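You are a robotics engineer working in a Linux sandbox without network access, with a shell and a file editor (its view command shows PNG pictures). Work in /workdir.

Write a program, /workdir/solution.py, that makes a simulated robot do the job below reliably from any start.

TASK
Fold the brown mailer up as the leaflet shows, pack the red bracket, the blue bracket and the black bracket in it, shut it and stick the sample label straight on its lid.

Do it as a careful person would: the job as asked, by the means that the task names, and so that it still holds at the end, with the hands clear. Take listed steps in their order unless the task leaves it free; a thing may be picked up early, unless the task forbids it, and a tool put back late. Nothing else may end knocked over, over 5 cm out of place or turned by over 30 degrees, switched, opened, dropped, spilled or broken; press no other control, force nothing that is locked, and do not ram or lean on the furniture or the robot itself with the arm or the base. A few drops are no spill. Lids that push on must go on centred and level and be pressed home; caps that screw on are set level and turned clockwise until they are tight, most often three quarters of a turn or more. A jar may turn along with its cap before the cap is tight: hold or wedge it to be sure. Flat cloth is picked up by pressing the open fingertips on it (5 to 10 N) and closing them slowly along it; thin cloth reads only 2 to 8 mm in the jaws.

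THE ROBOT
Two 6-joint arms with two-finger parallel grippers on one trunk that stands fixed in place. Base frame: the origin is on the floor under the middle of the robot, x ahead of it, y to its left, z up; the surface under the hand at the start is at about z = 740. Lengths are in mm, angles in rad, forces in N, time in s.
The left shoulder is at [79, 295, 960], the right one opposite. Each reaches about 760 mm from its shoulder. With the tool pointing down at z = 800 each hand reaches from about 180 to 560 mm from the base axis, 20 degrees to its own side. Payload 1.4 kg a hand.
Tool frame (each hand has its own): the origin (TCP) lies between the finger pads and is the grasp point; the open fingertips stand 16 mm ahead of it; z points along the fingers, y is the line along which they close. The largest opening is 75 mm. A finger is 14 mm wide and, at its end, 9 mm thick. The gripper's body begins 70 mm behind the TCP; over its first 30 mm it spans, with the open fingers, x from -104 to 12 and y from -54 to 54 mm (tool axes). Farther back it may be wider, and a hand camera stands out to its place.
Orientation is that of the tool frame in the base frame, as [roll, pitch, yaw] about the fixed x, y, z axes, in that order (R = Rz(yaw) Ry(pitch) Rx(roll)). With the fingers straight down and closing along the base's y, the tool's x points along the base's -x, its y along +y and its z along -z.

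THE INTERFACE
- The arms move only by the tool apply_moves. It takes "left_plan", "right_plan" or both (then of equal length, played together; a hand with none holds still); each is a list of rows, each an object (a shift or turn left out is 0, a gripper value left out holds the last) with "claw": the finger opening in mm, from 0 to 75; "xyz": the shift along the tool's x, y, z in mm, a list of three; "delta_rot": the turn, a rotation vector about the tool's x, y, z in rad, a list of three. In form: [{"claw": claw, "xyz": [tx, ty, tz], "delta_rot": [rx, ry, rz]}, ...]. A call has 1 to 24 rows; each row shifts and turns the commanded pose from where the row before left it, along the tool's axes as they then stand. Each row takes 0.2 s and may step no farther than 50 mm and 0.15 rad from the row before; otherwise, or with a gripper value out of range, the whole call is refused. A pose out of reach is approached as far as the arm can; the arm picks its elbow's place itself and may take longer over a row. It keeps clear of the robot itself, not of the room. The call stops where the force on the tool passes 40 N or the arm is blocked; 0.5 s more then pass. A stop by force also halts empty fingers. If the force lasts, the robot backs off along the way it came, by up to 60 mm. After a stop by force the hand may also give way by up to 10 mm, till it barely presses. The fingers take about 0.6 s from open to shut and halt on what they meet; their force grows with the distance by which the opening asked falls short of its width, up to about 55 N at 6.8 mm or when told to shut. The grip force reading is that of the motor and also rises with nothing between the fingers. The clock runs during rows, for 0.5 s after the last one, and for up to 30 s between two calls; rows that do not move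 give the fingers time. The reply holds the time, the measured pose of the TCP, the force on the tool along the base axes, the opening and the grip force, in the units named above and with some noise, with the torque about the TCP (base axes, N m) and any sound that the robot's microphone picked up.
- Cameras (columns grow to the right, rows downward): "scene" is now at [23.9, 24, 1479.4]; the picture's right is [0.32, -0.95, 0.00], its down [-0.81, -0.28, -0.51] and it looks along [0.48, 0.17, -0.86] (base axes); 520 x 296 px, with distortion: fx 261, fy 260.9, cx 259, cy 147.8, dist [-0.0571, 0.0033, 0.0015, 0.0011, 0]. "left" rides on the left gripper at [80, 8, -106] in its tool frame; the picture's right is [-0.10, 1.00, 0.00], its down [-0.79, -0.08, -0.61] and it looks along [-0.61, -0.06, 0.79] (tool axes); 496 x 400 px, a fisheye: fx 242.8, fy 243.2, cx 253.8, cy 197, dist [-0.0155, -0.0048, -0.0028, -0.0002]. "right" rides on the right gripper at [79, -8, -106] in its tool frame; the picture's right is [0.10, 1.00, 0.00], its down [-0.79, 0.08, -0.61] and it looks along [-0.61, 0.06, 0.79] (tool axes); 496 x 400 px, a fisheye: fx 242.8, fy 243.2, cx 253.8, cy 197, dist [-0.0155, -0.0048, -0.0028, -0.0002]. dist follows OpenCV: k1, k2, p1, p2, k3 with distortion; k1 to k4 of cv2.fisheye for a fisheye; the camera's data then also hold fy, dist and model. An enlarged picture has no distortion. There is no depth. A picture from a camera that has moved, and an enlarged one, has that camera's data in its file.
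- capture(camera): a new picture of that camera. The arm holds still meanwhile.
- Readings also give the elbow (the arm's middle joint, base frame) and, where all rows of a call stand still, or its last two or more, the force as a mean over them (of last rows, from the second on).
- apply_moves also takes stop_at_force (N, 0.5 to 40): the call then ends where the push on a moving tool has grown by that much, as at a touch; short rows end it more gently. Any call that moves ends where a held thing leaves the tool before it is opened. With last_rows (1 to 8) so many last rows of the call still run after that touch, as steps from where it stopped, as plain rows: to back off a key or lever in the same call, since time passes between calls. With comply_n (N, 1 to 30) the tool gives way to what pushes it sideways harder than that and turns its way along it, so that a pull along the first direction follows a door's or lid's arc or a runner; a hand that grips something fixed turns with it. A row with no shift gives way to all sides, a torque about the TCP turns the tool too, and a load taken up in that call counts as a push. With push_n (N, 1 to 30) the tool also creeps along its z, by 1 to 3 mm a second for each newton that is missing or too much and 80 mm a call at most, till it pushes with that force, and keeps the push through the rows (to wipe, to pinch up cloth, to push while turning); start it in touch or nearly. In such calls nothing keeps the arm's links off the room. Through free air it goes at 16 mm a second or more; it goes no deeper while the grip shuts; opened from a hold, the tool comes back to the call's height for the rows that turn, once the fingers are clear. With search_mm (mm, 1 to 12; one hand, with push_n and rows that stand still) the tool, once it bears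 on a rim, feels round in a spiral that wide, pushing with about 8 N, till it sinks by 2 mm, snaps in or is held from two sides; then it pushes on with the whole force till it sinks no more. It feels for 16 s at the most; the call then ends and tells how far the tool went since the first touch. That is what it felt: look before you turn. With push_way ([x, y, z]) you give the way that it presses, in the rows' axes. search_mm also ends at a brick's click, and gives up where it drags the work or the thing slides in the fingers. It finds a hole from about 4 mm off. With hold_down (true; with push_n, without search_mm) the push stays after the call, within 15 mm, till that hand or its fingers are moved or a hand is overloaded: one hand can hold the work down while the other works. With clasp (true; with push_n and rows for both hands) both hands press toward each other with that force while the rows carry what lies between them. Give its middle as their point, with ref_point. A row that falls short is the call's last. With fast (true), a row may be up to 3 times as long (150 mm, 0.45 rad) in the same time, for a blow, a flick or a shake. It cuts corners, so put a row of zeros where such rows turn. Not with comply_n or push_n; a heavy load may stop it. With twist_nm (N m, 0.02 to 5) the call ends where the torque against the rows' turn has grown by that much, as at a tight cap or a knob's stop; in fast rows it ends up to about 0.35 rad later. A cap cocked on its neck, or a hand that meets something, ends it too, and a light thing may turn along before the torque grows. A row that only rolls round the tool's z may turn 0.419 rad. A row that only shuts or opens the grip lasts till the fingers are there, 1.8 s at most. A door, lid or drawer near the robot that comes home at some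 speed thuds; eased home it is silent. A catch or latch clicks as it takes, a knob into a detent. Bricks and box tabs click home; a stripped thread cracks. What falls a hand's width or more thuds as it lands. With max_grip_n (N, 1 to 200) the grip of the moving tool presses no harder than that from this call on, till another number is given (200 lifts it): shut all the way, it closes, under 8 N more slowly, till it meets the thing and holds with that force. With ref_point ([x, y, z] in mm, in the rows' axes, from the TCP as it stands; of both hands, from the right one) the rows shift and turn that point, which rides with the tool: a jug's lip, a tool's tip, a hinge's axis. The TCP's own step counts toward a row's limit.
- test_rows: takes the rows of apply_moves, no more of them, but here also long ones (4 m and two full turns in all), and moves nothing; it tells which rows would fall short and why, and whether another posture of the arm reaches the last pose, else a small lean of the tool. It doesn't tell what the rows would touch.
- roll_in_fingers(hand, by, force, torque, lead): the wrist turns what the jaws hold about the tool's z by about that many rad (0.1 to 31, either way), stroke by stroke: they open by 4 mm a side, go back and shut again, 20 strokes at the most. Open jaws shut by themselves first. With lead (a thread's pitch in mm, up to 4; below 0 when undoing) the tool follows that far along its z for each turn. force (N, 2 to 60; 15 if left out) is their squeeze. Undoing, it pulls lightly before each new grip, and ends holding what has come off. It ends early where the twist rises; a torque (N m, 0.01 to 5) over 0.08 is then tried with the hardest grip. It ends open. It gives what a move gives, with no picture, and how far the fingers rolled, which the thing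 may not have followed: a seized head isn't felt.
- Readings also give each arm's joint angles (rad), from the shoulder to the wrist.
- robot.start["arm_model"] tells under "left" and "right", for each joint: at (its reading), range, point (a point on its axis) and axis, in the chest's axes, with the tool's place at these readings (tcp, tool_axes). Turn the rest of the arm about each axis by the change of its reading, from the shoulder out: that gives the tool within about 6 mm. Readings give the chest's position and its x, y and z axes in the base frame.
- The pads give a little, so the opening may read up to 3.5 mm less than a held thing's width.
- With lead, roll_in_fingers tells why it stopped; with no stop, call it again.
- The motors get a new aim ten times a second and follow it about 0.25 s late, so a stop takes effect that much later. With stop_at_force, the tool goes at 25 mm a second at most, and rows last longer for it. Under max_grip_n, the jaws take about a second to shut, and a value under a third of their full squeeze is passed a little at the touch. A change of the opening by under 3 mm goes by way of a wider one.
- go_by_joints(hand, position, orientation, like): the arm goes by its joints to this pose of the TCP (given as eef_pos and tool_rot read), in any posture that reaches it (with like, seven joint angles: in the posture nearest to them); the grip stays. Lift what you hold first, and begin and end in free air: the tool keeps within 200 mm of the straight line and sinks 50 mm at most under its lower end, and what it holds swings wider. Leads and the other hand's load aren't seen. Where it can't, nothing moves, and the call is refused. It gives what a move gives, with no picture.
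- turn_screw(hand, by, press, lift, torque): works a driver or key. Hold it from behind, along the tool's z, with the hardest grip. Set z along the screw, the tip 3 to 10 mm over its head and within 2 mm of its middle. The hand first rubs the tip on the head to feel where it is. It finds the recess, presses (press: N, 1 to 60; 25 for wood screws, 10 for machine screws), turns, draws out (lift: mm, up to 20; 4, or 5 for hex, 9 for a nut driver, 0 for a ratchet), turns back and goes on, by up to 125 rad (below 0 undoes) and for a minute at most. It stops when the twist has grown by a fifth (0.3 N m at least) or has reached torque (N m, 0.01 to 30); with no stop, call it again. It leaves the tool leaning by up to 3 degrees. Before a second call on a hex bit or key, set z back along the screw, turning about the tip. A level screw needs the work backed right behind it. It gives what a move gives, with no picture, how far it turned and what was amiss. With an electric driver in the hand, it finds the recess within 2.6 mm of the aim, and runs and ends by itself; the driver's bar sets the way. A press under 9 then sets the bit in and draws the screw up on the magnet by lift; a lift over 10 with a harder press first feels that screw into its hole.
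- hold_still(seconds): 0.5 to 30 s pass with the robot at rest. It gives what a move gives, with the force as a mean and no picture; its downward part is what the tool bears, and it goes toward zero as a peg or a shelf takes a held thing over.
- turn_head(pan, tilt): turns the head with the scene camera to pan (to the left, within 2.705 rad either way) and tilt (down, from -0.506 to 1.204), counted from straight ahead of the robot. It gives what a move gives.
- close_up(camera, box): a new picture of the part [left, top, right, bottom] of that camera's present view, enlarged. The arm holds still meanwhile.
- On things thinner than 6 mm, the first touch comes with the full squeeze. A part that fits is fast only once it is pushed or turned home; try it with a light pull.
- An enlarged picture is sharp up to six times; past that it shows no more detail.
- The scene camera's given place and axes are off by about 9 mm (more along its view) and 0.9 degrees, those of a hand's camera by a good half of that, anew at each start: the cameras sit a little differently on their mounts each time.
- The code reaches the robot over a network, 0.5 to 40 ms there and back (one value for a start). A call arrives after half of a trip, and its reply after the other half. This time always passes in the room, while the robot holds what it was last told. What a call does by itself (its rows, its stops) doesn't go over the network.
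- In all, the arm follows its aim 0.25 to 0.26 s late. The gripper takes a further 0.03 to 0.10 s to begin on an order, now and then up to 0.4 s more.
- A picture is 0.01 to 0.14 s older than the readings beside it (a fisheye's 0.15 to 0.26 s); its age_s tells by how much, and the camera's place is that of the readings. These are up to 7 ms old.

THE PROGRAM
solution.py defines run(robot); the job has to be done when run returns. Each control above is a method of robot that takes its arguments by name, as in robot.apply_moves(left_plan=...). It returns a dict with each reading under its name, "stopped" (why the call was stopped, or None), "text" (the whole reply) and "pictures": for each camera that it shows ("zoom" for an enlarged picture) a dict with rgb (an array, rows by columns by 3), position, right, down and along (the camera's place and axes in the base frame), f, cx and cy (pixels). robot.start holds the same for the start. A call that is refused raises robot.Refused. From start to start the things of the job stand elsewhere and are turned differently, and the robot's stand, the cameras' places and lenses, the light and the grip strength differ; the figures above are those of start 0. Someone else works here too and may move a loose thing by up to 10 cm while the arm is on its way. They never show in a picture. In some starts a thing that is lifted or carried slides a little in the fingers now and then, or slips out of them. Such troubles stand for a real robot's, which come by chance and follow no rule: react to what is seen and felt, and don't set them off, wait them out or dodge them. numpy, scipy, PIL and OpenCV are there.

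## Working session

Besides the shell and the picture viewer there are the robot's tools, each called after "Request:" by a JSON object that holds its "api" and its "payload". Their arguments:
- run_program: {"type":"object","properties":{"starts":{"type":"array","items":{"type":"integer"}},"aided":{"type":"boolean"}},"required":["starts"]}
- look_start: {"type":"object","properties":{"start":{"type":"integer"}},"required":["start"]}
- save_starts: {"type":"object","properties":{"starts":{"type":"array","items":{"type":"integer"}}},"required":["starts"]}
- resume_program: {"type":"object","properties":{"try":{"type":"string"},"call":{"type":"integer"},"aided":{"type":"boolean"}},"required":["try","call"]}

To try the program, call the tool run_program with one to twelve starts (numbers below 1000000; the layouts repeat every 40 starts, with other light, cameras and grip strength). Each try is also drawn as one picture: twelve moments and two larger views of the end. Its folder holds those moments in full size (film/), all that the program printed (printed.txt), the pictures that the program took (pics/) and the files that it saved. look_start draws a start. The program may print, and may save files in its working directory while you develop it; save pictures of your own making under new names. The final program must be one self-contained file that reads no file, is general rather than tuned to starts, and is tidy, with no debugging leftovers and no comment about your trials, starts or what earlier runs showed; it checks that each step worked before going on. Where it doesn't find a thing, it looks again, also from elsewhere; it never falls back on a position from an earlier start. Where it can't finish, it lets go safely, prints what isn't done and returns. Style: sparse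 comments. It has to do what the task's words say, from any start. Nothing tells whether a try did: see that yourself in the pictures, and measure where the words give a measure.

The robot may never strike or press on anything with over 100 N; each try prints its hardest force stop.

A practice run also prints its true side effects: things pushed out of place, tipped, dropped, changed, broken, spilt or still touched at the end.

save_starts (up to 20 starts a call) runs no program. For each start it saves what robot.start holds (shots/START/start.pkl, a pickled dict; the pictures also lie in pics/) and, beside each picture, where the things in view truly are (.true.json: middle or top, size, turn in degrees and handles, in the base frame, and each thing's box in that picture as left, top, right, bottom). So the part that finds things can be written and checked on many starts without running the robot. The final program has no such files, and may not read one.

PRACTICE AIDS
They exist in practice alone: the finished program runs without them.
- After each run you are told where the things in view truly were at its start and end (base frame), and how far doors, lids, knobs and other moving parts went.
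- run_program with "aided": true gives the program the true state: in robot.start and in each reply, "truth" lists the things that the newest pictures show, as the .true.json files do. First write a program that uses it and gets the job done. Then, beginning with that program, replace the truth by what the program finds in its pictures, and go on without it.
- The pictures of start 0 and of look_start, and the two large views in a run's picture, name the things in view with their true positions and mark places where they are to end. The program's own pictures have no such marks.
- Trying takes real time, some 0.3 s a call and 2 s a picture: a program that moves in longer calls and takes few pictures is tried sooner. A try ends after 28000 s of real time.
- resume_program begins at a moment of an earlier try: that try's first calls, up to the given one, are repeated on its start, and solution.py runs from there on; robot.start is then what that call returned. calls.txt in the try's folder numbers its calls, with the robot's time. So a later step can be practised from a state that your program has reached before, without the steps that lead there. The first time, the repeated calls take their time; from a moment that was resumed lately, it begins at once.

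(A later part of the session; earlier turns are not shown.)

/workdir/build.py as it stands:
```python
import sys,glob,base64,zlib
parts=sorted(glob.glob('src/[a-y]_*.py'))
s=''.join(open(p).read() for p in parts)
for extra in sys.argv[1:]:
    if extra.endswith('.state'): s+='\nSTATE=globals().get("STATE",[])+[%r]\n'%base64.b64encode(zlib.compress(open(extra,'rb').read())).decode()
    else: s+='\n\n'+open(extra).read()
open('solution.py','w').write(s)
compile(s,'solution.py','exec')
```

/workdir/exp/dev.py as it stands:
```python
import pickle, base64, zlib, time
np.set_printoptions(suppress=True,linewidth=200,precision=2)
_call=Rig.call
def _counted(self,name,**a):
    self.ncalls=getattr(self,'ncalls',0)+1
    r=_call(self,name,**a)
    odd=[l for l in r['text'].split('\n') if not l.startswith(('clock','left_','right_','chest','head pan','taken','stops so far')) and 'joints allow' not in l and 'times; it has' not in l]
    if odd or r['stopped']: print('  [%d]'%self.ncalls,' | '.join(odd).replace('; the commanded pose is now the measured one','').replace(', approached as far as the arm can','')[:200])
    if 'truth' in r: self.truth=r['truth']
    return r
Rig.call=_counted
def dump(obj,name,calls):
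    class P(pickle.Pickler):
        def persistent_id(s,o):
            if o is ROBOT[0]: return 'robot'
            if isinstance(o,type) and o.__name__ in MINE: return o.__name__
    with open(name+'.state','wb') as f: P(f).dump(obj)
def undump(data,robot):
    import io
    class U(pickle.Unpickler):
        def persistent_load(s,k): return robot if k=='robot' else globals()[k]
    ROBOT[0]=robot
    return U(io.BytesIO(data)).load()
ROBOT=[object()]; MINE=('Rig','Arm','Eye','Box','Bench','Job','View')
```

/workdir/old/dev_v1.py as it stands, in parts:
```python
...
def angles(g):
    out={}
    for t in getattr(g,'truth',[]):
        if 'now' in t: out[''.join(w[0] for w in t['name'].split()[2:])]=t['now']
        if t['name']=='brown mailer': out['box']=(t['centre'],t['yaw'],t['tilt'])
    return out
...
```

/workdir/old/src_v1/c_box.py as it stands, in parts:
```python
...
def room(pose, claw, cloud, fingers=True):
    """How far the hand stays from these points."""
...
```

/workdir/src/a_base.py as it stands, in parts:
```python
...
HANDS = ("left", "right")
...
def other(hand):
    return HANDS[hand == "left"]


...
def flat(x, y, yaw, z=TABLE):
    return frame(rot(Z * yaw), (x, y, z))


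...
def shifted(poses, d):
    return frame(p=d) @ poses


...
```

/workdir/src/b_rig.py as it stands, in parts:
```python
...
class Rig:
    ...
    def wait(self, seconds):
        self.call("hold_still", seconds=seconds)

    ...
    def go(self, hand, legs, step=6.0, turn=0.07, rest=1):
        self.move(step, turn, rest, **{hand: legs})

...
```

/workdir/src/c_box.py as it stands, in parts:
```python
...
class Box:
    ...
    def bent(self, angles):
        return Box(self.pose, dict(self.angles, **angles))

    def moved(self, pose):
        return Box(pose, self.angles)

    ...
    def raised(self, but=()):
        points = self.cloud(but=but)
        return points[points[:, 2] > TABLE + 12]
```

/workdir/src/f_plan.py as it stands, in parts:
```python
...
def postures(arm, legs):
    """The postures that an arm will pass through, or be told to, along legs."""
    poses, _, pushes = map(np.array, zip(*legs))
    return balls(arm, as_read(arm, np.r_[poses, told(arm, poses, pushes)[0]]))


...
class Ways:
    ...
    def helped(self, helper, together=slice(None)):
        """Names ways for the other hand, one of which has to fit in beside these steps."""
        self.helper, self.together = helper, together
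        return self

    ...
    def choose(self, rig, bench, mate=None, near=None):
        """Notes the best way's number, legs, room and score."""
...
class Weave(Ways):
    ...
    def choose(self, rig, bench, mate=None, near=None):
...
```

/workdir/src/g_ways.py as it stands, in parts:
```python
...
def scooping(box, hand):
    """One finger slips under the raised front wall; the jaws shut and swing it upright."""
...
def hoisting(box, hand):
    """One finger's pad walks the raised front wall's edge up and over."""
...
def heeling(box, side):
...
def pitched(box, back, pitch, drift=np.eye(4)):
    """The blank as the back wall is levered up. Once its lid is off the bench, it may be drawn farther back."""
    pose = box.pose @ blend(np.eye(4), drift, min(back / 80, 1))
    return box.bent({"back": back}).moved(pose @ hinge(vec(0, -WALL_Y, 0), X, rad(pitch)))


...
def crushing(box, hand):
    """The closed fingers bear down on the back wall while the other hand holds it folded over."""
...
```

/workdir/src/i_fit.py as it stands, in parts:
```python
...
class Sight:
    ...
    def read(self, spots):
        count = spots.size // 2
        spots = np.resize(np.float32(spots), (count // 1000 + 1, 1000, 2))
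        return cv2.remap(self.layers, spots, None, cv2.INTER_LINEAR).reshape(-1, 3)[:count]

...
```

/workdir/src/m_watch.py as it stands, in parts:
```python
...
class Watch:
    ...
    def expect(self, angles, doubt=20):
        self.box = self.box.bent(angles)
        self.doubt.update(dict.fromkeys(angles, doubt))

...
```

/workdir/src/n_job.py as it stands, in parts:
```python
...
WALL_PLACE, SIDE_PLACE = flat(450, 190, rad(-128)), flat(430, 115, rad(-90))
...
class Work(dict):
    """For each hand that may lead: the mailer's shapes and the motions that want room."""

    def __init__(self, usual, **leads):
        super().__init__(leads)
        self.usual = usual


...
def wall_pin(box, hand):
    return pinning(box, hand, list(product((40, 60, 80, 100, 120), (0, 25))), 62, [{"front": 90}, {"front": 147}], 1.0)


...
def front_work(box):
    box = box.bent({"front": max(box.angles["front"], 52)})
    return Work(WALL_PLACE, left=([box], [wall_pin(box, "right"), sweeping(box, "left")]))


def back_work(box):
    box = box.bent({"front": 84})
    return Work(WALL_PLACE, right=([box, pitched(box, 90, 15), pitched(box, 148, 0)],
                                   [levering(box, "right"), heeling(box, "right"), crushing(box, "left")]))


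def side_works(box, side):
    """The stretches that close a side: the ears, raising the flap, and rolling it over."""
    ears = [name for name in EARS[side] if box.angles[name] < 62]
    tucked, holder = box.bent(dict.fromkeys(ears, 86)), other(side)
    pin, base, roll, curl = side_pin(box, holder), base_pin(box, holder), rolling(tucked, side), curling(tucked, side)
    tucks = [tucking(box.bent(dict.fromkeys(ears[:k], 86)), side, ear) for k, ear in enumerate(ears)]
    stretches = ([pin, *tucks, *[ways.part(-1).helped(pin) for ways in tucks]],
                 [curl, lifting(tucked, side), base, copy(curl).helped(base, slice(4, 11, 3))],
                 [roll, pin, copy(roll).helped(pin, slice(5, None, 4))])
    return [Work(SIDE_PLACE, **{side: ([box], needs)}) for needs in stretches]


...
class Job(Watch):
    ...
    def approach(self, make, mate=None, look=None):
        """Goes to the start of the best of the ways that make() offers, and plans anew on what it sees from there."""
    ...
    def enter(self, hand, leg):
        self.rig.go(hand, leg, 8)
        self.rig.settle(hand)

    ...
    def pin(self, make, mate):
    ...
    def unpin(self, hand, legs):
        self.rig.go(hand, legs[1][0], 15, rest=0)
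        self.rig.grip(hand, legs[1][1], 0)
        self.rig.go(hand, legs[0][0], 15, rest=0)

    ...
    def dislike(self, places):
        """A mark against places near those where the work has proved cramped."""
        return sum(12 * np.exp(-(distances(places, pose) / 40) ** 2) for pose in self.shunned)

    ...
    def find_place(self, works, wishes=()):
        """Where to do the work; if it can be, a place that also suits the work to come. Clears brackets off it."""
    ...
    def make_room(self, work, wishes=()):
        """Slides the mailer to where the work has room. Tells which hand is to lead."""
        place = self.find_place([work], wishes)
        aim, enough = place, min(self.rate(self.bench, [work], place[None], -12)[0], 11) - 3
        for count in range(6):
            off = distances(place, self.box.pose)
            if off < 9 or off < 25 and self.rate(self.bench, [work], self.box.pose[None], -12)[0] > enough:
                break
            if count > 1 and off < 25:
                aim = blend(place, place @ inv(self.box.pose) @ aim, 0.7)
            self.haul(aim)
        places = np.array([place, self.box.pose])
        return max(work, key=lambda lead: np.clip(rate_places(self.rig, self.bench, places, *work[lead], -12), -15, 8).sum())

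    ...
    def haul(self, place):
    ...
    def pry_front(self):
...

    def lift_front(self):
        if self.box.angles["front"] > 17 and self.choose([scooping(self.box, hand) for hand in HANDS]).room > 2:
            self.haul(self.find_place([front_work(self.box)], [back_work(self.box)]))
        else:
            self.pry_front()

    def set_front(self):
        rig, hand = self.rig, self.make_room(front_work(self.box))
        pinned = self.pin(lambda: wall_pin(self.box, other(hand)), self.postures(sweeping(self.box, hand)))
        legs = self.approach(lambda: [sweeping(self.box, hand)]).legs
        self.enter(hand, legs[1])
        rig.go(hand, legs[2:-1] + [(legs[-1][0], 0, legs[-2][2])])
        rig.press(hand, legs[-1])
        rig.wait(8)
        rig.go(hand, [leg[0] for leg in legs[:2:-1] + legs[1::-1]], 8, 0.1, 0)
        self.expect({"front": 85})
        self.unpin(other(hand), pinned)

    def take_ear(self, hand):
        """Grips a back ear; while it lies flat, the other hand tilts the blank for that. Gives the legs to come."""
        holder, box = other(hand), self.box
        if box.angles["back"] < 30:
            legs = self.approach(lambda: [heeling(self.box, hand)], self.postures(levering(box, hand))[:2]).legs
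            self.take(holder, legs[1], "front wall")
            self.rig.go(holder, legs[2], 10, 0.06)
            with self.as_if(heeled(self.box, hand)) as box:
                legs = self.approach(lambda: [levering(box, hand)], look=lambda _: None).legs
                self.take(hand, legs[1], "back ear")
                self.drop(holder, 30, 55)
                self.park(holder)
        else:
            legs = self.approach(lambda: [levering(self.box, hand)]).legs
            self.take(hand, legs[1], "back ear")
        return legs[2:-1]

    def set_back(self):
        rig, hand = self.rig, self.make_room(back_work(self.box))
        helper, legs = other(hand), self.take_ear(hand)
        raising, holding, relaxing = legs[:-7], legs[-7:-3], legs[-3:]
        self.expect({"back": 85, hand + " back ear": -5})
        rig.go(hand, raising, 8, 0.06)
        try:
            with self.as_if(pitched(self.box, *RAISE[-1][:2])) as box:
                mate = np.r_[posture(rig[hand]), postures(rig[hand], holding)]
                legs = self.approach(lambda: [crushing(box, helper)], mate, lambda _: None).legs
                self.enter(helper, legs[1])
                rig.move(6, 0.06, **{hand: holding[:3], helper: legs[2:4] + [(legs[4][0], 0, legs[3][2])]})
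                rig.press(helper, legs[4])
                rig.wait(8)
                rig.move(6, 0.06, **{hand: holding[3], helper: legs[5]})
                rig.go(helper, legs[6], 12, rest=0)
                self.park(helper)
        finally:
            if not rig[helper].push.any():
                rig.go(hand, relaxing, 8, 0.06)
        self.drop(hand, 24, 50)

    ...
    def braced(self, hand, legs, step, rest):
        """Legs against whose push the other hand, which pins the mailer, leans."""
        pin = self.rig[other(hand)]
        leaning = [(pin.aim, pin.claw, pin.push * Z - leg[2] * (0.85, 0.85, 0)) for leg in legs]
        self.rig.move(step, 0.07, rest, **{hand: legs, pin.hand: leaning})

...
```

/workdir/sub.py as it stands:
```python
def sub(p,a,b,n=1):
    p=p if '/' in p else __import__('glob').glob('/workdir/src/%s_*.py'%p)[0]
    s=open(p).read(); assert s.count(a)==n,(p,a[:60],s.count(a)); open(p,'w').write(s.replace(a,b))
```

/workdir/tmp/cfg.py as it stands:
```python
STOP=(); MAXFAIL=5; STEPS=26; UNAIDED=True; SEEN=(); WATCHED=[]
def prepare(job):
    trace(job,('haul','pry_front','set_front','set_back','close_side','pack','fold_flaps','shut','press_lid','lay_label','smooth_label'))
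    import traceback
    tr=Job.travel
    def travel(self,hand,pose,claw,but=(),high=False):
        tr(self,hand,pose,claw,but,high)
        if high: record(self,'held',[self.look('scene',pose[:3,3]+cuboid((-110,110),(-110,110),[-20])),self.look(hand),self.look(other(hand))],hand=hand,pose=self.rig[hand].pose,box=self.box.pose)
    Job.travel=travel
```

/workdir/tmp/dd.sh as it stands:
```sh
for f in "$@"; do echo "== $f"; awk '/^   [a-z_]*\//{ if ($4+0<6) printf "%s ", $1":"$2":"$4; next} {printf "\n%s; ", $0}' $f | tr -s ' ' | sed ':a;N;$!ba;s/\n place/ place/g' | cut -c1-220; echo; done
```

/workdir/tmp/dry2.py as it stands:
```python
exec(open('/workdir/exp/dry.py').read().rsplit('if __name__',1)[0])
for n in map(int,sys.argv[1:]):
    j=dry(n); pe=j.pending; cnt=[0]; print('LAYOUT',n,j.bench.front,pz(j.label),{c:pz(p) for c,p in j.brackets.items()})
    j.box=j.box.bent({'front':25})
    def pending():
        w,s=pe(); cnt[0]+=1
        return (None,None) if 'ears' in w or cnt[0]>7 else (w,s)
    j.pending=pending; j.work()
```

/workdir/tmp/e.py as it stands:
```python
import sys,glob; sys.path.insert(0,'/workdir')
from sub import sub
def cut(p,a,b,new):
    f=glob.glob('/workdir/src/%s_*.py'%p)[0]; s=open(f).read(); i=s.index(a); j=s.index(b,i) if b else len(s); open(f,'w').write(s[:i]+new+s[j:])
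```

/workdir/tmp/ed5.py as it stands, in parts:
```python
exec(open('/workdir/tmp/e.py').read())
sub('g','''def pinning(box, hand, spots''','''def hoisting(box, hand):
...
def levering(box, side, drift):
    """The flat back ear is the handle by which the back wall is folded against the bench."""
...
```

```bash
cd /workdir; cat > tmp/ed1.py <<'E'
exec(open('/workdir/tmp/e.py').read())
cut('n','def back_work(box):','def side_works','''# How far the blank is drawn while its back wall is raised.
DRIFTS = {"in place": np.eye(4), "drawn": flat(-25, 90, 0, 0)}


def back_work(box):
    box, work = box.bent({"front": 84}), Work(WALL_PLACE)
    for manner, drift in DRIFTS.items():
        shapes = [box] + [pitched(box, back, pitch, drift) for back, pitch in ((30, 25), (86, 10), (148, 0))]
        work[manner] = shapes, [levering(box, "right", drift), heeling(box, "right"),
                                crushing(box.moved(box.pose @ drift), "left")]
    return work


''')
sub('n','''    """For each hand that may lead: the mailer's shapes and the motions that want room."""''','''    """For each manner of doing a thing (mostly: each hand that may lead), the mailer's shapes and the motions."""''')
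sub('n','''Tells which hand is to lead."""''','''Tells the manner that suits best there."""''')
cut('n','    def lift_front(self):','    def set_front(self):','''    def hoist_front(self, ways):
        hand, holder = ways.hand, other(ways.hand)
        pinned = self.pin(lambda: wall_pin(self.box, holder), self.postures(ways))
        legs = self.approach(lambda: [hoisting(self.box, hand)]).legs
        self.enter(hand, legs[1])
        self.braced(hand, legs[2:-3], 5, 1)
        self.rig.wait(5)
        self.braced(hand, legs[-3:], 8, 0)
        self.expect({"front": 60}, 30)
        self.unpin(holder, pinned)

    def lift_front(self):
        """Once the wall is off the bench, a finger gets under it; failing room for that, a finger walks it up."""
        box = self.box
        if box.angles["front"] <= 17:
            return self.pry_front()
        if self.choose([scooping(box, hand) for hand in HANDS]).room > 2:
            return self.haul(self.find_place([front_work(box)], [back_work(box)]))
        ways = self.choose([hoisting(box, hand).helped(wall_pin(box, other(hand)), slice(1, 7, 2)) for hand in HANDS])
        return self.hoist_front(ways) if ways.room - self.dislike(box.pose) > -4 else self.pry_front()

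''')
sub('n','def take_ear(self, hand):','def take_ear(self, hand, drift):')
sub('n','self.postures(levering(box, hand))[:2]','self.postures(levering(box, hand, drift))[:2]')
sub('n','[levering(box, hand)], look','[levering(box, hand, drift)], look')
sub('n','[levering(self.box, hand)]','[levering(self.box, hand, drift)]')
sub('n','''        rig, hand = self.rig, self.make_room(back_work(self.box))
        helper, legs = other(hand), self.take_ear(hand)
''','''        rig, drift = self.rig, DRIFTS[self.make_room(back_work(self.box))]
        hand, helper = "right", "left"
        legs = self.take_ear(hand, drift)
''')
sub('n','''        rig.go(hand, raising, 8, 0.06)
''','''        rig.go(hand, raising, 8, 0.06)
        lag = (rig[hand].pose - rig[hand].aim)[:3, 3] * (1, 1, 0)
        self.box = self.box.moved(shifted(self.box.pose @ drift, lag))
''')
E
python3 tmp/ed1.py; grep -n "HANDS =" src/a_base.py; grep -n "set_back" -A1 runs/131_start46/log.txt | head; grep -n "def pose" -B2 -A6 src/a_base.py | head -40
sed -i "s/STEPS=26/STEPS=44/; s/'close_side','pack'/'hoist_front','tuck_ears','raise_flap','close_side','pack'/" tmp/cfg.py
export OMP_NUM_THREADS=1; python3 build.py; (timeout 500 python3 tmp/dry2.py 1 11 39 > tmp/d4.txt 2>&1 &  timeout 500 python3 tmp/dry2.py 23 20 25 > tmp/d5.txt 2>&1; wait); bash tmp/dd.sh tmp/d4.txt tmp/d5.txt
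```

```text
15:HANDS = ("left", "right")
20:set_back #221 393s
21-   place (420 230 -120) 17 [] 2s
--
26:set_back #265 462s
27-   place stay 18 [] 1s
267-
268-    @property
269:    def pose(self):
270-        return self.truly(self.q)
271-
272-
273-# ---------------------------------------------------------------- cameras
274-
275-def camera_pose(pic):
== tmp/d4.txt

LAYOUT 1 190.0 (534 54 -100) {'red': '(275 -84 -68)', 'blue': '(436 -114 73)', 'black': '(452 89 -61)'}; 
raise the front wall (345 305 -87); hoist_front/pin:right:-1 
set the front wall upright (345 305 -87);  place (340 230 -60) 6 [] 4s; 
While trying to set the front wall upright: the right hand has no room; 
set the front wall upright (340 230 -60);  place (320 330 -120) 12 [] 56s; 
set the back wall upright (320 330 -120);  place (320 330 -120) 8 [] 25s; 
tuck the left ears in (411 307 -120); 
LAYOUT 11 200.0 (509 -153 -70) {'red': '(396 -100 -151)', 'blue': '(406 -191 70)', 'black': '(306 -162 86)'}; 
raise the front wall (323 171 -112); 
set the front wall upright (323 171 -112);  place (380 205 -140) 13 [] 1s; 
set the back wall upright (380 205 -140);  place (340 280 -120) 12 [] 6s; 
tuck the left ears in (430 257 -120); 
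LAYOUT 39 200.0 (441 -147 -70) {'red': '(350 -98 -72)', 'blue': '(530 -329 -54)', 'black': '(242 -257 156)'}; 
raise the front wall (395 105 -8); hoist_front/pin:left:-0 lift_front/hoist_front:right:1 
set the front wall upright (395 105 -8);  place (340 180 -60) 16 [] 27s; set_front/pin:right:-2 
set the back wall upright (340 180 -60);  place (360 255 -130) -8 [] 5s; make_room/haul:right:3 make_room/haul:left:3 set_back/take_ear:right:-6 
tuck the left ears in (445 216 -130); 

== tmp/d5.txt

LAYOUT 23 200.0 (437 -170 -75) {'red': '(356 -220 70)', 'blue': '(327 -299 84)', 'black': '(304 -122 -16)'}; 
raise the front wall (315 187 -85); 
set the front wall upright (315 187 -85);  place (380 205 -140) 16 [] 3s; 
set the back wall upright (380 205 -140);  place (340 280 -120) 12 [] 6s; 
tuck the left ears in (430 257 -120); 
LAYOUT 20 205.0 (480 -89 -117) {'red': '(484 105 168)', 'blue': '(257 -154 -65)', 'black': '(351 -36 24)'}; 
raise the front wall (326 261 -81); 
set the front wall upright (326 261 -81);  place (360 230 -130) 22 [] 57s; 
set the back wall upright (360 230 -130);  place (360 305 -130) 9 [] 16s; 
tuck the left ears in (445 266 -130); 
LAYOUT 25 195.0 (476 -219 -85) {'red': '(384 -105 125)', 'blue': '(498 -57 -138)', 'black': '(283 -175 -177)'}; 
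raise the front wall (445 152 -15);  place (320 180 -110) 16 ['-12'] 3s; 
set the front wall upright (375 156 -57);  place (320 180 -110) 16 [] 3s; work/set_front:left:1 
set the back wall upright (320 180 -110);  place (340 280 -120) 8 [] 7s; make_room/haul:left:5 
tuck the left ears in (427 240 -118); 
```

```bash
cd /workdir; python3 build.py exp/dev.py tmp/cfg.py exp/aid.py; rm -rf keep/src_134; cp -r src keep/src_134
```

```text
(no output)
```

Request:
{"api": "run_program", "payload": {"starts": [41,51,63,79,44,42,56,52,47,53,76,59], "aided": true}}

```text
start 41: the program ran to its end; ended at 3274 s after 1710 calls; force stops 3, the hardest at 40 N; side effects: none; picture: runs/134_start41/film.png
truly, at the start (base frame, mm): brown mailer middle [345.0, 305.0, 741.0], turned -87.0 degrees; red bracket middle [275.0, -84.0, 758.0], turned -68.0 degrees; brown mailer inside top [349.0, 305.0, 743.0], turned -87.0 degrees; blue bracket middle [436.0, -114.0, 758.0], turned 73.0 degrees; black bracket middle [452.0, 89.0, 758.0], turned -61.0 degrees; sample label middle [534.0, 54.0, 815.0], turned -100.0 degrees; pallet bracket middle [320.0, -331.0, 762.0], turned -87.0 degrees; brown mailer back wall middle [431.0, 309.0, 741.0], turned to -0.0 degrees (shut 90.0, open 0.0); pallet bracket middle [320.0, -277.0, 762.0], turned -90.0 degrees; pallet bracket middle [420.0, -331.0, 762.0], turned -89.0 degrees; brown mailer front wall middle [260.0, 302.0, 741.0], turned to 0.0 degrees (shut 90.0, open 0.0); brown mailer left outer wall middle [340.0, 428.0, 741.0], turned to -0.0 degrees (shut 90.0, open 0.0); brown mailer left back ear middle [424.0, 424.0, 741.0], turned to 0.0 degrees (shut 90.0, open 0.0); brown mailer right outer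 wall middle [351.0, 183.0, 741.0], turned to -0.0 degrees (shut 90.0, open 0.0); shallow bracket tray middle [370.0, -277.0, 747.0], turned -90.0 degrees; brown mailer right back ear middle [434.0, 194.0, 741.0], turned to 0.0 degrees (shut 90.0, open 0.0)
truly, at the end (base frame, mm): brown mailer middle [419.0, 154.0, 741.0], turned -97.0 degrees; red bracket middle [275.0, -84.0, 758.0], turned -68.0 degrees; brown mailer inside top [422.0, 153.0, 743.0], turned -97.0 degrees; blue bracket middle [435.0, -117.0, 758.0], turned 77.0 degrees; black bracket middle [334.0, -120.0, 758.0], turned 129.0 degrees; sample label middle [534.0, 54.0, 815.0], turned -100.0 degrees; brown mailer left inner wall middle [438.0, 311.0, 805.0], turned to 0.8 degrees (shut 90.0, open 0.0); brown mailer left lid wing middle [504.0, 247.0, 854.0], turned to 0.8 degrees (shut 90.0, open 0.0); brown mailer tuck flap middle [504.0, 143.0, 932.0], turned to -1.1 degrees (shut 90.0, open 0.0); brown mailer left front ear middle [392.0, 250.0, 774.0], turned to 85.2 degrees (shut 90.0, open 0.0); brown mailer left wall top middle [436.0, 296.0, 777.0], turned to 28.6 degrees (shut 90.0, open 0.0); pallet bracket middle [320.0, -331.0, 762.0], turned -87.0 degrees; pallet bracket middle [320.0, -277.0, 762.0], turned -90.0 degrees; brown mailer left outer wall middle [433.0, 271.0, 758.0], turned to 33.4 degrees (shut 90.0, open 0.0); brown mailer lid middle [492.0, 145.0, 853.0], turned to 0.2 degrees (shut 90.0, open 0.0); pallet bracket middle [320.0, -223.0, 762.0], turned -93.0 degrees
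truly, parts that move: brown mailer back wall turns from 90 (shut) to 0 (open) degrees: -0 at the start, -0.5 to 146.4 on the way, 81.2 at the end; brown mailer front wall turns from 90 (shut) to 0 (open) degrees: 0 at the start, 0 to 144.2 on the way, 77.2 at the end; brown mailer left outer wall turns from 90 (shut) to 0 (open) degrees: -0 at the start, -0.1 to 90.6 on the way, 33.4 at the end; brown mailer left back ear turns from 90 (shut) to 0 (open) degrees: 0 at the start, -24 to 146.2 on the way, 86.2 at the end; brown mailer right outer wall turns from 90 (shut) to 0 (open) degrees: -0 at the start, -0.1 to 5.2 on the way, 0.1 at the end; brown mailer right back ear turns from 90 (shut) to 0 (open) degrees: 0 at the start, -30.4 to 12.6 on the way, -12.8 at the end; brown mailer left front ear turns from 90 (shut) to 0 (open) degrees: -0 at the start, -17.1 to 145 on the way, 85.2 at the end; brown mailer lid turns from 90 (shut) to 0 (open) degrees: -0 at the start, -2.2 to 1.7 on the way, 0.2 at the end

start 51: the program ran to its end; ended at 2774 s after 1425 calls; force stops 1, the hardest at 40 N; side effects: none; picture: runs/134_start51/film.png
truly, at the start (base frame, mm): brown mailer middle [323.0, 171.0, 741.0], turned -112.0 degrees; red bracket middle [396.0, -100.0, 758.0], turned -151.0 degrees; brown mailer inside top [327.0, 169.0, 743.0], turned -112.0 degrees; blue bracket middle [406.0, -191.0, 758.0], turned 70.0 degrees; black bracket middle [306.0, -162.0, 758.0], turned 86.0 degrees; sample label middle [509.0, -153.0, 815.0], turned -70.0 degrees; brown mailer right outer wall middle [277.0, 58.0, 741.0], turned to -0.0 degrees (shut 90.0, open 0.0); brown mailer right back ear middle [357.0, 33.0, 741.0], turned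 to 0.0 degrees (shut 90.0, open 0.0); brown mailer right wall top middle [264.0, 28.0, 741.0], turned to 0.0 degrees (shut 90.0, open 0.0); brown mailer back wall middle [403.0, 138.0, 741.0], turned to -0.0 degrees (shut 90.0, open 0.0); brown mailer right inner wall middle [252.0, -2.0, 741.0], turned to 0.0 degrees (shut 90.0, open 0.0); brown mailer right front ear middle [202.0, 97.0, 741.0], turned to -0.0 degrees (shut 90.0, open 0.0); brown mailer front wall middle [245.0, 203.0, 741.0], turned to 0.0 degrees (shut 90.0, open 0.0); brown mailer right lid wing middle [441.0, 10.0, 741.0], turned to 0.0 degrees (shut 90.0, open 0.0); brown mailer lid middle [480.0, 106.0, 741.0], turned to -0.0 degrees (shut 90.0, open 0.0); brown mailer left back ear middle [445.0, 245.0, 741.0], turned to 0.0 degrees (shut 90.0, open 0.0)
truly, at the end (base frame, mm): brown mailer middle [411.0, 218.0, 741.0], turned -100.0 degrees; red bracket middle [411.0, -118.0, 758.0], turned -148.0 degrees; brown mailer inside top [415.0, 218.0, 743.0], turned -100.0 degrees; blue bracket middle [406.0, -191.0, 758.0], turned 70.0 degrees; black bracket middle [306.0, -162.0, 758.0], turned 86.0 degrees; sample label middle [518.0, -187.0, 815.0], turned -70.0 degrees; brown mailer tuck flap middle [488.0, 205.0, 933.0], turned to -0.0 degrees (shut 90.0, open 0.0); brown mailer left lid wing middle [496.0, 308.0, 855.0], turned to 3.2 degrees (shut 90.0, open 0.0); pallet bracket middle [320.0, -373.0, 762.0], turned -93.0 degrees; brown mailer left wall top middle [426.0, 307.0, 800.0], turned to 79.8 degrees (shut 90.0, open 0.0); pallet bracket middle [320.0, -427.0, 762.0], turned -90.0 degrees; brown mailer lid middle [479.0, 206.0, 854.0], turned to 0.0 degrees (shut 90.0, open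 0.0); brown mailer left front ear middle [392.0, 313.0, 772.0], turned to 89.4 degrees (shut 90.0, open 0.0); pallet bracket middle [420.0, -373.0, 762.0], turned -88.0 degrees; brown mailer left inner wall middle [426.0, 303.0, 772.0], turned to 99.4 degrees (shut 90.0, open 0.0); brown mailer left outer wall middle [427.0, 310.0, 771.0], turned to 89.5 degrees (shut 90.0, open 0.0)
truly, parts that move: brown mailer right outer wall turns from 90 (shut) to 0 (open) degrees: -0 at the start, -0.1 to 3 on the way, 0.3 at the end; brown mailer right back ear turns from 90 (shut) to 0 (open) degrees: 0 at the start, -30.6 to 147.4 on the way, 86.4 at the end; brown mailer right wall top turns from 90 (shut) to 0 (open) degrees: 0 at the start, -1.6 to 0.9 on the way, 0.7 at the end; brown mailer back wall turns from 90 (shut) to 0 (open) degrees: -0 at the start, -0.2 to 146.8 on the way, 83.6 at the end; brown mailer right inner wall turns from 90 (shut) to 0 (open) degrees: 0 at the start, -0.8 to 0.9 on the way, 0.9 at the end; brown mailer right front ear turns from 90 (shut) to 0 (open) degrees: -0 at the start, -15.8 to 126.3 on the way, 73.8 at the end; brown mailer front wall turns from 90 (shut) to 0 (open) degrees: 0 at the start, 0 to 143.4 on the way, 83.5 at the end; brown mailer right lid wing turns from 90 (shut) to 0 (open) degrees: 0 at the start, -21 to 7.2 on the way, -8.9 at the end

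start 63: the program ran to its end; ended at 2833 s after 1467 calls; force stops 1, the hardest at 40 N; side effects: none; picture: runs/134_start63/film.png
truly, at the start (base frame, mm): brown mailer middle [315.0, 187.0, 741.0], turned -85.0 degrees; red bracket middle [356.0, -220.0, 758.0], turned 70.0 degrees; brown mailer inside top [319.0, 188.0, 743.0], turned -85.0 degrees; blue bracket middle [327.0, -299.0, 758.0], turned 84.0 degrees; black bracket middle [304.0, -122.0, 758.0], turned -16.0 degrees; sample label middle [437.0, -170.0, 815.0], turned -75.0 degrees; brown mailer right outer wall middle [325.0, 65.0, 741.0], turned to -0.0 degrees (shut 90.0, open 0.0); brown mailer right wall top middle [328.0, 33.0, 741.0], turned to 0.0 degrees (shut 90.0, open 0.0); brown mailer right front ear middle [241.0, 66.0, 741.0], turned to -0.0 degrees (shut 90.0, open 0.0); brown mailer front wall middle [230.0, 180.0, 741.0], turned to 0.0 degrees (shut 90.0, open 0.0); brown mailer right back ear middle [408.0, 80.0, 741.0], turned to 0.0 degrees (shut 90.0, open 0.0); brown mailer back wall middle [401.0, 194.0, 741.0], turned to -0.0 degrees (shut 90.0, open 0.0); brown mailer right inner wall middle [330.0, 1.0, 741.0], turned to 0.0 degrees (shut 90.0, open 0.0); brown mailer right lid wing middle [493.0, 98.0, 741.0], turned to 0.0 degrees (shut 90.0, open 0.0); brown mailer left outer wall middle [305.0, 309.0, 741.0], turned to -0.0 degrees (shut 90.0, open 0.0); brown mailer lid middle [484.0, 201.0, 741.0], turned to -0.0 degrees (shut 90.0, open 0.0)
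truly, at the end (base frame, mm): brown mailer middle [428.0, 142.0, 741.0], turned -105.0 degrees; red bracket middle [356.0, -220.0, 758.0], turned 70.0 degrees; brown mailer inside top [432.0, 141.0, 743.0], turned -105.0 degrees; blue bracket middle [327.0, -299.0, 758.0], turned 84.0 degrees; black bracket middle [304.0, -122.0, 758.0], turned -16.0 degrees; sample label middle [437.0, -170.0, 815.0], turned -75.0 degrees; brown mailer left inner wall middle [456.0, 249.0, 813.0], turned to 65.7 degrees (shut 90.0, open 0.0); brown mailer left wall top middle [461.0, 268.0, 791.0], turned to 20.0 degrees (shut 90.0, open 0.0); pallet bracket middle [320.0, -373.0, 762.0], turned -93.0 degrees; brown mailer left front ear middle [419.0, 240.0, 771.0], turned to 84.8 degrees (shut 90.0, open 0.0); pallet bracket middle [320.0, -427.0, 762.0], turned -90.0 degrees; brown mailer left lid wing middle [539.0, 215.0, 852.0], turned to 40.1 degrees (shut 90.0, open 0.0); pallet bracket middle [420.0, -373.0, 762.0], turned -88.0 degrees; brown mailer left outer wall middle [457.0, 250.0, 765.0], turned to 52.0 degrees (shut 90.0, open 0.0); brown mailer front wall middle [371.0, 158.0, 770.0], turned to 85.2 degrees (shut 90.0, open 0.0); pallet bracket middle [420.0, -427.0, 762.0], turned -92.0 degrees
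truly, parts that move: brown mailer right outer wall turns from 90 (shut) to 0 (open) degrees: -0 at the start, -0 to 8 on the way, 0.4 at the end; brown mailer right wall top turns from 90 (shut) to 0 (open) degrees: 0 at the start, 0 to 6 on the way, 0.2 at the end; brown mailer right front ear turns from 90 (shut) to 0 (open) degrees: -0 at the start, -20.2 to -0 on the way, -6.9 at the end; brown mailer front wall turns from 90 (shut) to 0 (open) degrees: 0 at the start, 0 to 145.4 on the way, 85.2 at the end; brown mailer right back ear turns from 90 (shut) to 0 (open) degrees: 0 at the start, -30.9 to 12.1 on the way, -11.3 at the end; brown mailer back wall turns from 90 (shut) to 0 (open) degrees: -0 at the start, -0.2 to 146.8 on the way, 67.7 at the end; brown mailer right inner wall turns from 90 (shut) to 0 (open) degrees: 0 at the start, 0 to 1.1 on the way, 0.2 at the end; brown mailer right lid wing turns from 90 (shut) to 0 (open) degrees: 0 at the start, -22.4 to 6.4 on the way, -8.6 at the end

start 79: the program ran to its end; ended at 2143 s after 1172 calls; force stops 0; side effects: none; picture: runs/134_start79/film.png
truly, at the start (base frame, mm): brown mailer middle [395.0, 105.0, 741.0], turned -8.0 degrees; red bracket middle [350.0, -98.0, 758.0], turned -72.0 degrees; brown mailer inside top [395.0, 109.0, 743.0], turned -8.0 degrees; blue bracket middle [530.0, -329.0, 758.0], turned -54.0 degrees; black bracket middle [242.0, -257.0, 758.0], turned 156.0 degrees; sample label middle [441.0, -147.0, 815.0], turned -70.0 degrees; brown mailer left front ear middle [270.0, 37.0, 741.0], turned to -0.0 degrees (shut 90.0, open 0.0); pallet bracket middle [320.0, -477.0, 762.0], turned -90.0 degrees; pallet bracket middle [320.0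, -531.0, 762.0], turned -87.0 degrees; brown mailer left outer wall middle [274.0, 121.0, 741.0], turned to -0.0 degrees (shut 90.0, open 0.0); brown mailer left wall top middle [241.0, 126.0, 741.0], turned to -0.0 degrees (shut 90.0, open 0.0); pallet bracket middle [320.0, -423.0, 762.0], turned -93.0 degrees; brown mailer left inner wall middle [210.0, 130.0, 741.0], turned to -0.0 degrees (shut 90.0, open 0.0); brown mailer front wall middle [383.0, 20.0, 741.0], turned to 0.0 degrees (shut 90.0, open 0.0); shallow bracket tray middle [370.0, -477.0, 747.0], turned -90.0 degrees; brown mailer left back ear middle [293.0, 204.0, 741.0], turned to 0.0 degrees (shut 90.0, open 0.0)
truly, at the end (base frame, mm): brown mailer middle [308.0, -102.0, 741.0], turned -90.0 degrees; red bracket middle [310.0, -99.0, 761.0], turned -91.0 degrees; brown mailer inside top [312.0, -102.0, 743.0], turned -90.0 degrees; blue bracket middle [314.0, -140.0, 761.0], turned -91.0 degrees; black bracket middle [307.0, -59.0, 761.0], turned 90.0 degrees; sample label middle [441.0, -147.0, 815.0], turned -70.0 degrees; brown mailer right lid wing middle [329.0, -179.0, 846.0], turned to 103.2 degrees (shut 90.0, open 0.0); brown mailer tuck flap middle [307.0, -102.0, 912.0], turned to 51.8 degrees (shut 90.0, open 0.0); brown mailer right wall top middle [308.0, -192.0, 800.0], turned to 79.6 degrees (shut 90.0, open 0.0); pallet bracket middle [320.0, -423.0, 762.0], turned -93.0 degrees; brown mailer lid middle [349.0, -101.0, 852.0], turned to 19.7 degrees (shut 90.0, open 0.0); brown mailer right outer wall middle [308.0, -195.0, 771.0], turned to 89.6 degrees (shut 90.0, open 0.0); brown mailer right inner wall middle [308.0, -188.0, 772.0], turned to 99.5 degrees (shut 90.0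, open 0.0); pallet bracket middle [320.0, -477.0, 762.0], turned -90.0 degrees; pallet bracket middle [420.0, -423.0, 762.0], turned -88.0 degrees; shallow bracket tray middle [370.0, -477.0, 747.0], turned -90.0 degrees
truly, parts that move: brown mailer left front ear turns from 90 (shut) to 0 (open) degrees: -0 at the start, -21 to 142.3 on the way, 89.5 at the end; brown mailer left outer wall turns from 90 (shut) to 0 (open) degrees: -0 at the start, -0.1 to 90.5 on the way, 89.6 at the end; brown mailer left wall top turns from 90 (shut) to 0 (open) degrees: -0 at the start, -0.1 to 96.2 on the way, 80.9 at the end; brown mailer left inner wall turns from 90 (shut) to 0 (open) degrees: -0 at the start, -6.2 to 110.5 on the way, 98.3 at the end; brown mailer front wall turns from 90 (shut) to 0 (open) degrees: 0 at the start, 0 to 143.9 on the way, 90.6 at the end; brown mailer left back ear turns from 90 (shut) to 0 (open) degrees: 0 at the start, -26.4 to 152.4 on the way, 89.5 at the end; brown mailer left lid wing turns from 90 (shut) to 0 (open) degrees: 0 at the start, -1.6 to 172 on the way, 103.2 at the end; brown mailer tuck flap turns from 90 (shut) to 0 (open) degrees: -0 at the start, -0 to 91.1 on the way, 51.8 at the end

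start 44: the program ran to its end; ended at 1825 s after 995 calls; force stops 2, the hardest at 40 N; side effects: none; picture: runs/134_start44/film.png
truly, at the start (base frame, mm): brown mailer middle [465.0, 251.0, 741.0], turned -92.0 degrees; red bracket middle [360.0, 16.0, 758.0], turned -96.0 degrees; brown mailer inside top [469.0, 250.0, 743.0], turned -92.0 degrees; blue bracket middle [370.0, -50.0, 758.0], turned 73.0 degrees; black bracket middle [460.0, -139.0, 758.0], turned 37.0 degrees; sample label middle [590.0, -102.0, 815.0], turned -70.0 degrees; brown mailer front wall middle [380.0, 254.0, 741.0], turned to 0.0 degrees (shut 90.0, open 0.0); brown mailer right front ear middle [377.0, 139.0, 741.0], turned to -0.0 degrees (shut 90.0, open 0.0); brown mailer right outer wall middle [461.0, 128.0, 741.0], turned to -0.0 degrees (shut 90.0, open 0.0); brown mailer right wall top middle [459.0, 96.0, 741.0], turned to 0.0 degrees (shut 90.0, open 0.0); brown mailer left front ear middle [385.0, 368.0, 741.0], turned to -0.0 degrees (shut 90.0, open 0.0); brown mailer right inner wall middle [458.0, 64.0, 741.0], turned to 0.0 degrees (shut 90.0, open 0.0); pallet bracket middle [420.0, -381.0, 762.0], turned -87.0 degrees; brown mailer back wall middle [550.0, 248.0, 741.0], turned to -0.0 degrees (shut 90.0, open 0.0); brown mailer right back ear middle [545.0, 133.0, 741.0], turned to 0.0 degrees (shut 90.0, open 0.0); pallet bracket middle [420.0, -327.0, 762.0], turned -90.0 degrees
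truly, at the end (base frame, mm): brown mailer middle [431.0, 51.0, 741.0], turned -77.0 degrees; red bracket middle [448.0, 57.0, 761.0], turned -78.0 degrees; brown mailer inside top [435.0, 52.0, 743.0], turned -77.0 degrees; blue bracket middle [446.0, 18.0, 761.0], turned 103.0 degrees; black bracket middle [416.0, 96.0, 761.0], turned 102.0 degrees; sample label middle [590.0, -102.0, 815.0], turned -70.0 degrees; pallet bracket middle [420.0, -327.0, 762.0], turned -90.0 degrees; pallet bracket middle [420.0, -381.0, 762.0], turned -87.0 degrees; pallet bracket middle [420.0, -273.0, 762.0], turned -93.0 degrees; brown mailer left lid wing middle [430.0, 130.0, 844.0], turned to 103.1 degrees (shut 90.0, open 0.0); brown mailer left wall top middle [411.0, 139.0, 800.0], turned to 79.9 degrees (shut 90.0, open 0.0); shallow bracket tray middle [470.0, -327.0, 747.0], turned -90.0 degrees; brown mailer tuck flap middle [424.0, 49.0, 910.0], turned to 49.5 degrees (shut 90.0, open 0.0); pallet bracket middle [520.0, -327.0, 762.0], turned -92.0 degrees; brown mailer left outer wall middle [410.0, 142.0, 771.0], turned to 89.6 degrees (shut 90.0, open 0.0); pallet bracket middle [520.0, -381.0, 762.0], turned -89.0 degrees
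truly, parts that move: brown mailer front wall turns from 90 (shut) to 0 (open) degrees: 0 at the start, 0 to 145.7 on the way, 88.4 at the end; brown mailer right front ear turns from 90 (shut) to 0 (open) degrees: -0 at the start, -21 to 138.4 on the way, 89.5 at the end; brown mailer right outer wall turns from 90 (shut) to 0 (open) degrees: -0 at the start, -0 to 91.6 on the way, 89.6 at the end; brown mailer right wall top turns from 90 (shut) to 0 (open) degrees: 0 at the start, -0.1 to 88.3 on the way, 79.1 at the end; brown mailer left front ear turns from 90 (shut) to 0 (open) degrees: -0 at the start, -21 to 143.3 on the way, 89.5 at the end; brown mailer right inner wall turns from 90 (shut) to 0 (open) degrees: 0 at the start, -4.8 to 109 on the way, 100.1 at the end; brown mailer back wall turns from 90 (shut) to 0 (open) degrees: -0 at the start, -0.6 to 146.4 on the way, 91 at the end; brown mailer right back ear turns from 90 (shut) to 0 (open) degrees: 0 at the start, -31.7 to 153.8 on the way, 89.5 at the end

start 42: the program ran to its end; ended at 2987 s after 1574 calls; force stops 3, the hardest at 41 N; side effects: none; picture: runs/134_start42/film.png
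truly, at the start (base frame, mm): brown mailer middle [447.0, 358.0, 741.0], turned -94.0 degrees; red bracket middle [392.0, -94.0, 758.0], turned -6.0 degrees; brown mailer inside top [451.0, 358.0, 743.0], turned -94.0 degrees; blue bracket middle [465.0, 75.0, 758.0], turned -50.0 degrees; black bracket middle [352.0, 83.0, 758.0], turned 161.0 degrees; sample label middle [627.0, 105.0, 815.0], turned -123.0 degrees; brown mailer right front ear middle [356.0, 249.0, 741.0], turned to -0.0 degrees (shut 90.0, open 0.0); brown mailer front wall middle [362.0, 363.0, 741.0], turned to 0.0 degrees (shut 90.0, open 0.0); brown mailer right outer wall middle [439.0, 236.0, 741.0], turned to -0.0 degrees (shut 90.0, open 0.0); brown mailer right wall top middle [437.0, 203.0, 741.0], turned to 0.0 degrees (shut 90.0, open 0.0); brown mailer right inner wall middle [435.0, 172.0, 741.0], turned to 0.0 degrees (shut 90.0, open 0.0); brown mailer left front ear middle [371.0, 478.0, 741.0], turned to -0.0 degrees (shut 90.0, open 0.0); pallet bracket middle [420.0, -223.0, 762.0], turned -93.0 degrees; brown mailer right back ear middle [524.0, 238.0, 741.0], turned to 0.0 degrees (shut 90.0, open 0.0); brown mailer left outer wall middle [455.0, 480.0, 741.0], turned to -0.0 degrees (shut 90.0, open 0.0); brown mailer back wall middle [533.0, 352.0, 741.0], turned to -0.0 degrees (shut 90.0, open 0.0)
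truly, at the end (base frame, mm): brown mailer middle [414.0, 182.0, 741.0], turned -97.0 degrees; red bracket middle [387.0, -116.0, 758.0], turned 2.0 degrees; brown mailer inside top [417.0, 181.0, 743.0], turned -97.0 degrees; blue bracket middle [492.0, -114.0, 758.0], turned -90.0 degrees; black bracket middle [492.0, -62.0, 758.0], turned 100.0 degrees; sample label middle [627.0, 105.0, 815.0], turned -123.0 degrees; brown mailer left inner wall middle [432.0, 339.0, 805.0], turned to 12.0 degrees (shut 90.0, open 0.0); brown mailer left lid wing middle [494.0, 276.0, 855.0], turned to 12.7 degrees (shut 90.0, open 0.0); brown mailer tuck flap middle [500.0, 172.0, 932.0], turned to -1.3 degrees (shut 90.0, open 0.0); brown mailer left front ear middle [389.0, 279.0, 772.0], turned to 81.5 degrees (shut 90.0, open 0.0); brown mailer left wall top middle [430.0, 324.0, 778.0], turned to 14.3 degrees (shut 90.0, open 0.0); brown mailer lid middle [487.0, 173.0, 853.0], turned to -0.3 degrees (shut 90.0, open 0.0); brown mailer left outer wall middle [427.0, 298.0, 758.0], turned to 35.3 degrees (shut 90.0, open 0.0); brown mailer front wall middle [354.0, 189.0, 770.0], turned to 83.1 degrees (shut 90.0, open 0.0); brown mailer left back ear middle [460.0, 269.0, 773.0], turned to 86.0 degrees (shut 90.0, open 0.0); pallet bracket middle [420.0, -331.0, 762.0], turned -87.0 degrees
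truly, parts that move: brown mailer right front ear turns from 90 (shut) to 0 (open) degrees: -0 at the start, -29.6 to -0 on the way, -11.9 at the end; brown mailer front wall turns from 90 (shut) to 0 (open) degrees: 0 at the start, 0 to 147.4 on the way, 83.1 at the end; brown mailer right outer wall turns from 90 (shut) to 0 (open) degrees: -0 at the start, -1.4 to 6.1 on the way, 0.4 at the end; brown mailer right wall top turns from 90 (shut) to 0 (open) degrees: 0 at the start, -0.1 to 0.1 on the way, -0 at the end; brown mailer right inner wall turns from 90 (shut) to 0 (open) degrees: 0 at the start, -0.1 to 0 on the way, -0.1 at the end; brown mailer left front ear turns from 90 (shut) to 0 (open) degrees: -0 at the start, -29.6 to 139.4 on the way, 81.5 at the end; brown mailer right back ear turns from 90 (shut) to 0 (open) degrees: 0 at the start, -29.6 to 12.7 on the way, -11.1 at the end; brown mailer left outer wall turns from 90 (shut) to 0 (open) degrees: -0 at the start, -0 to 91.3 on the way, 35.3 at the end

start 56: the program ran to its end; ended at 2508 s after 1307 calls; force stops 0; side effects: none; picture: runs/134_start56/film.png
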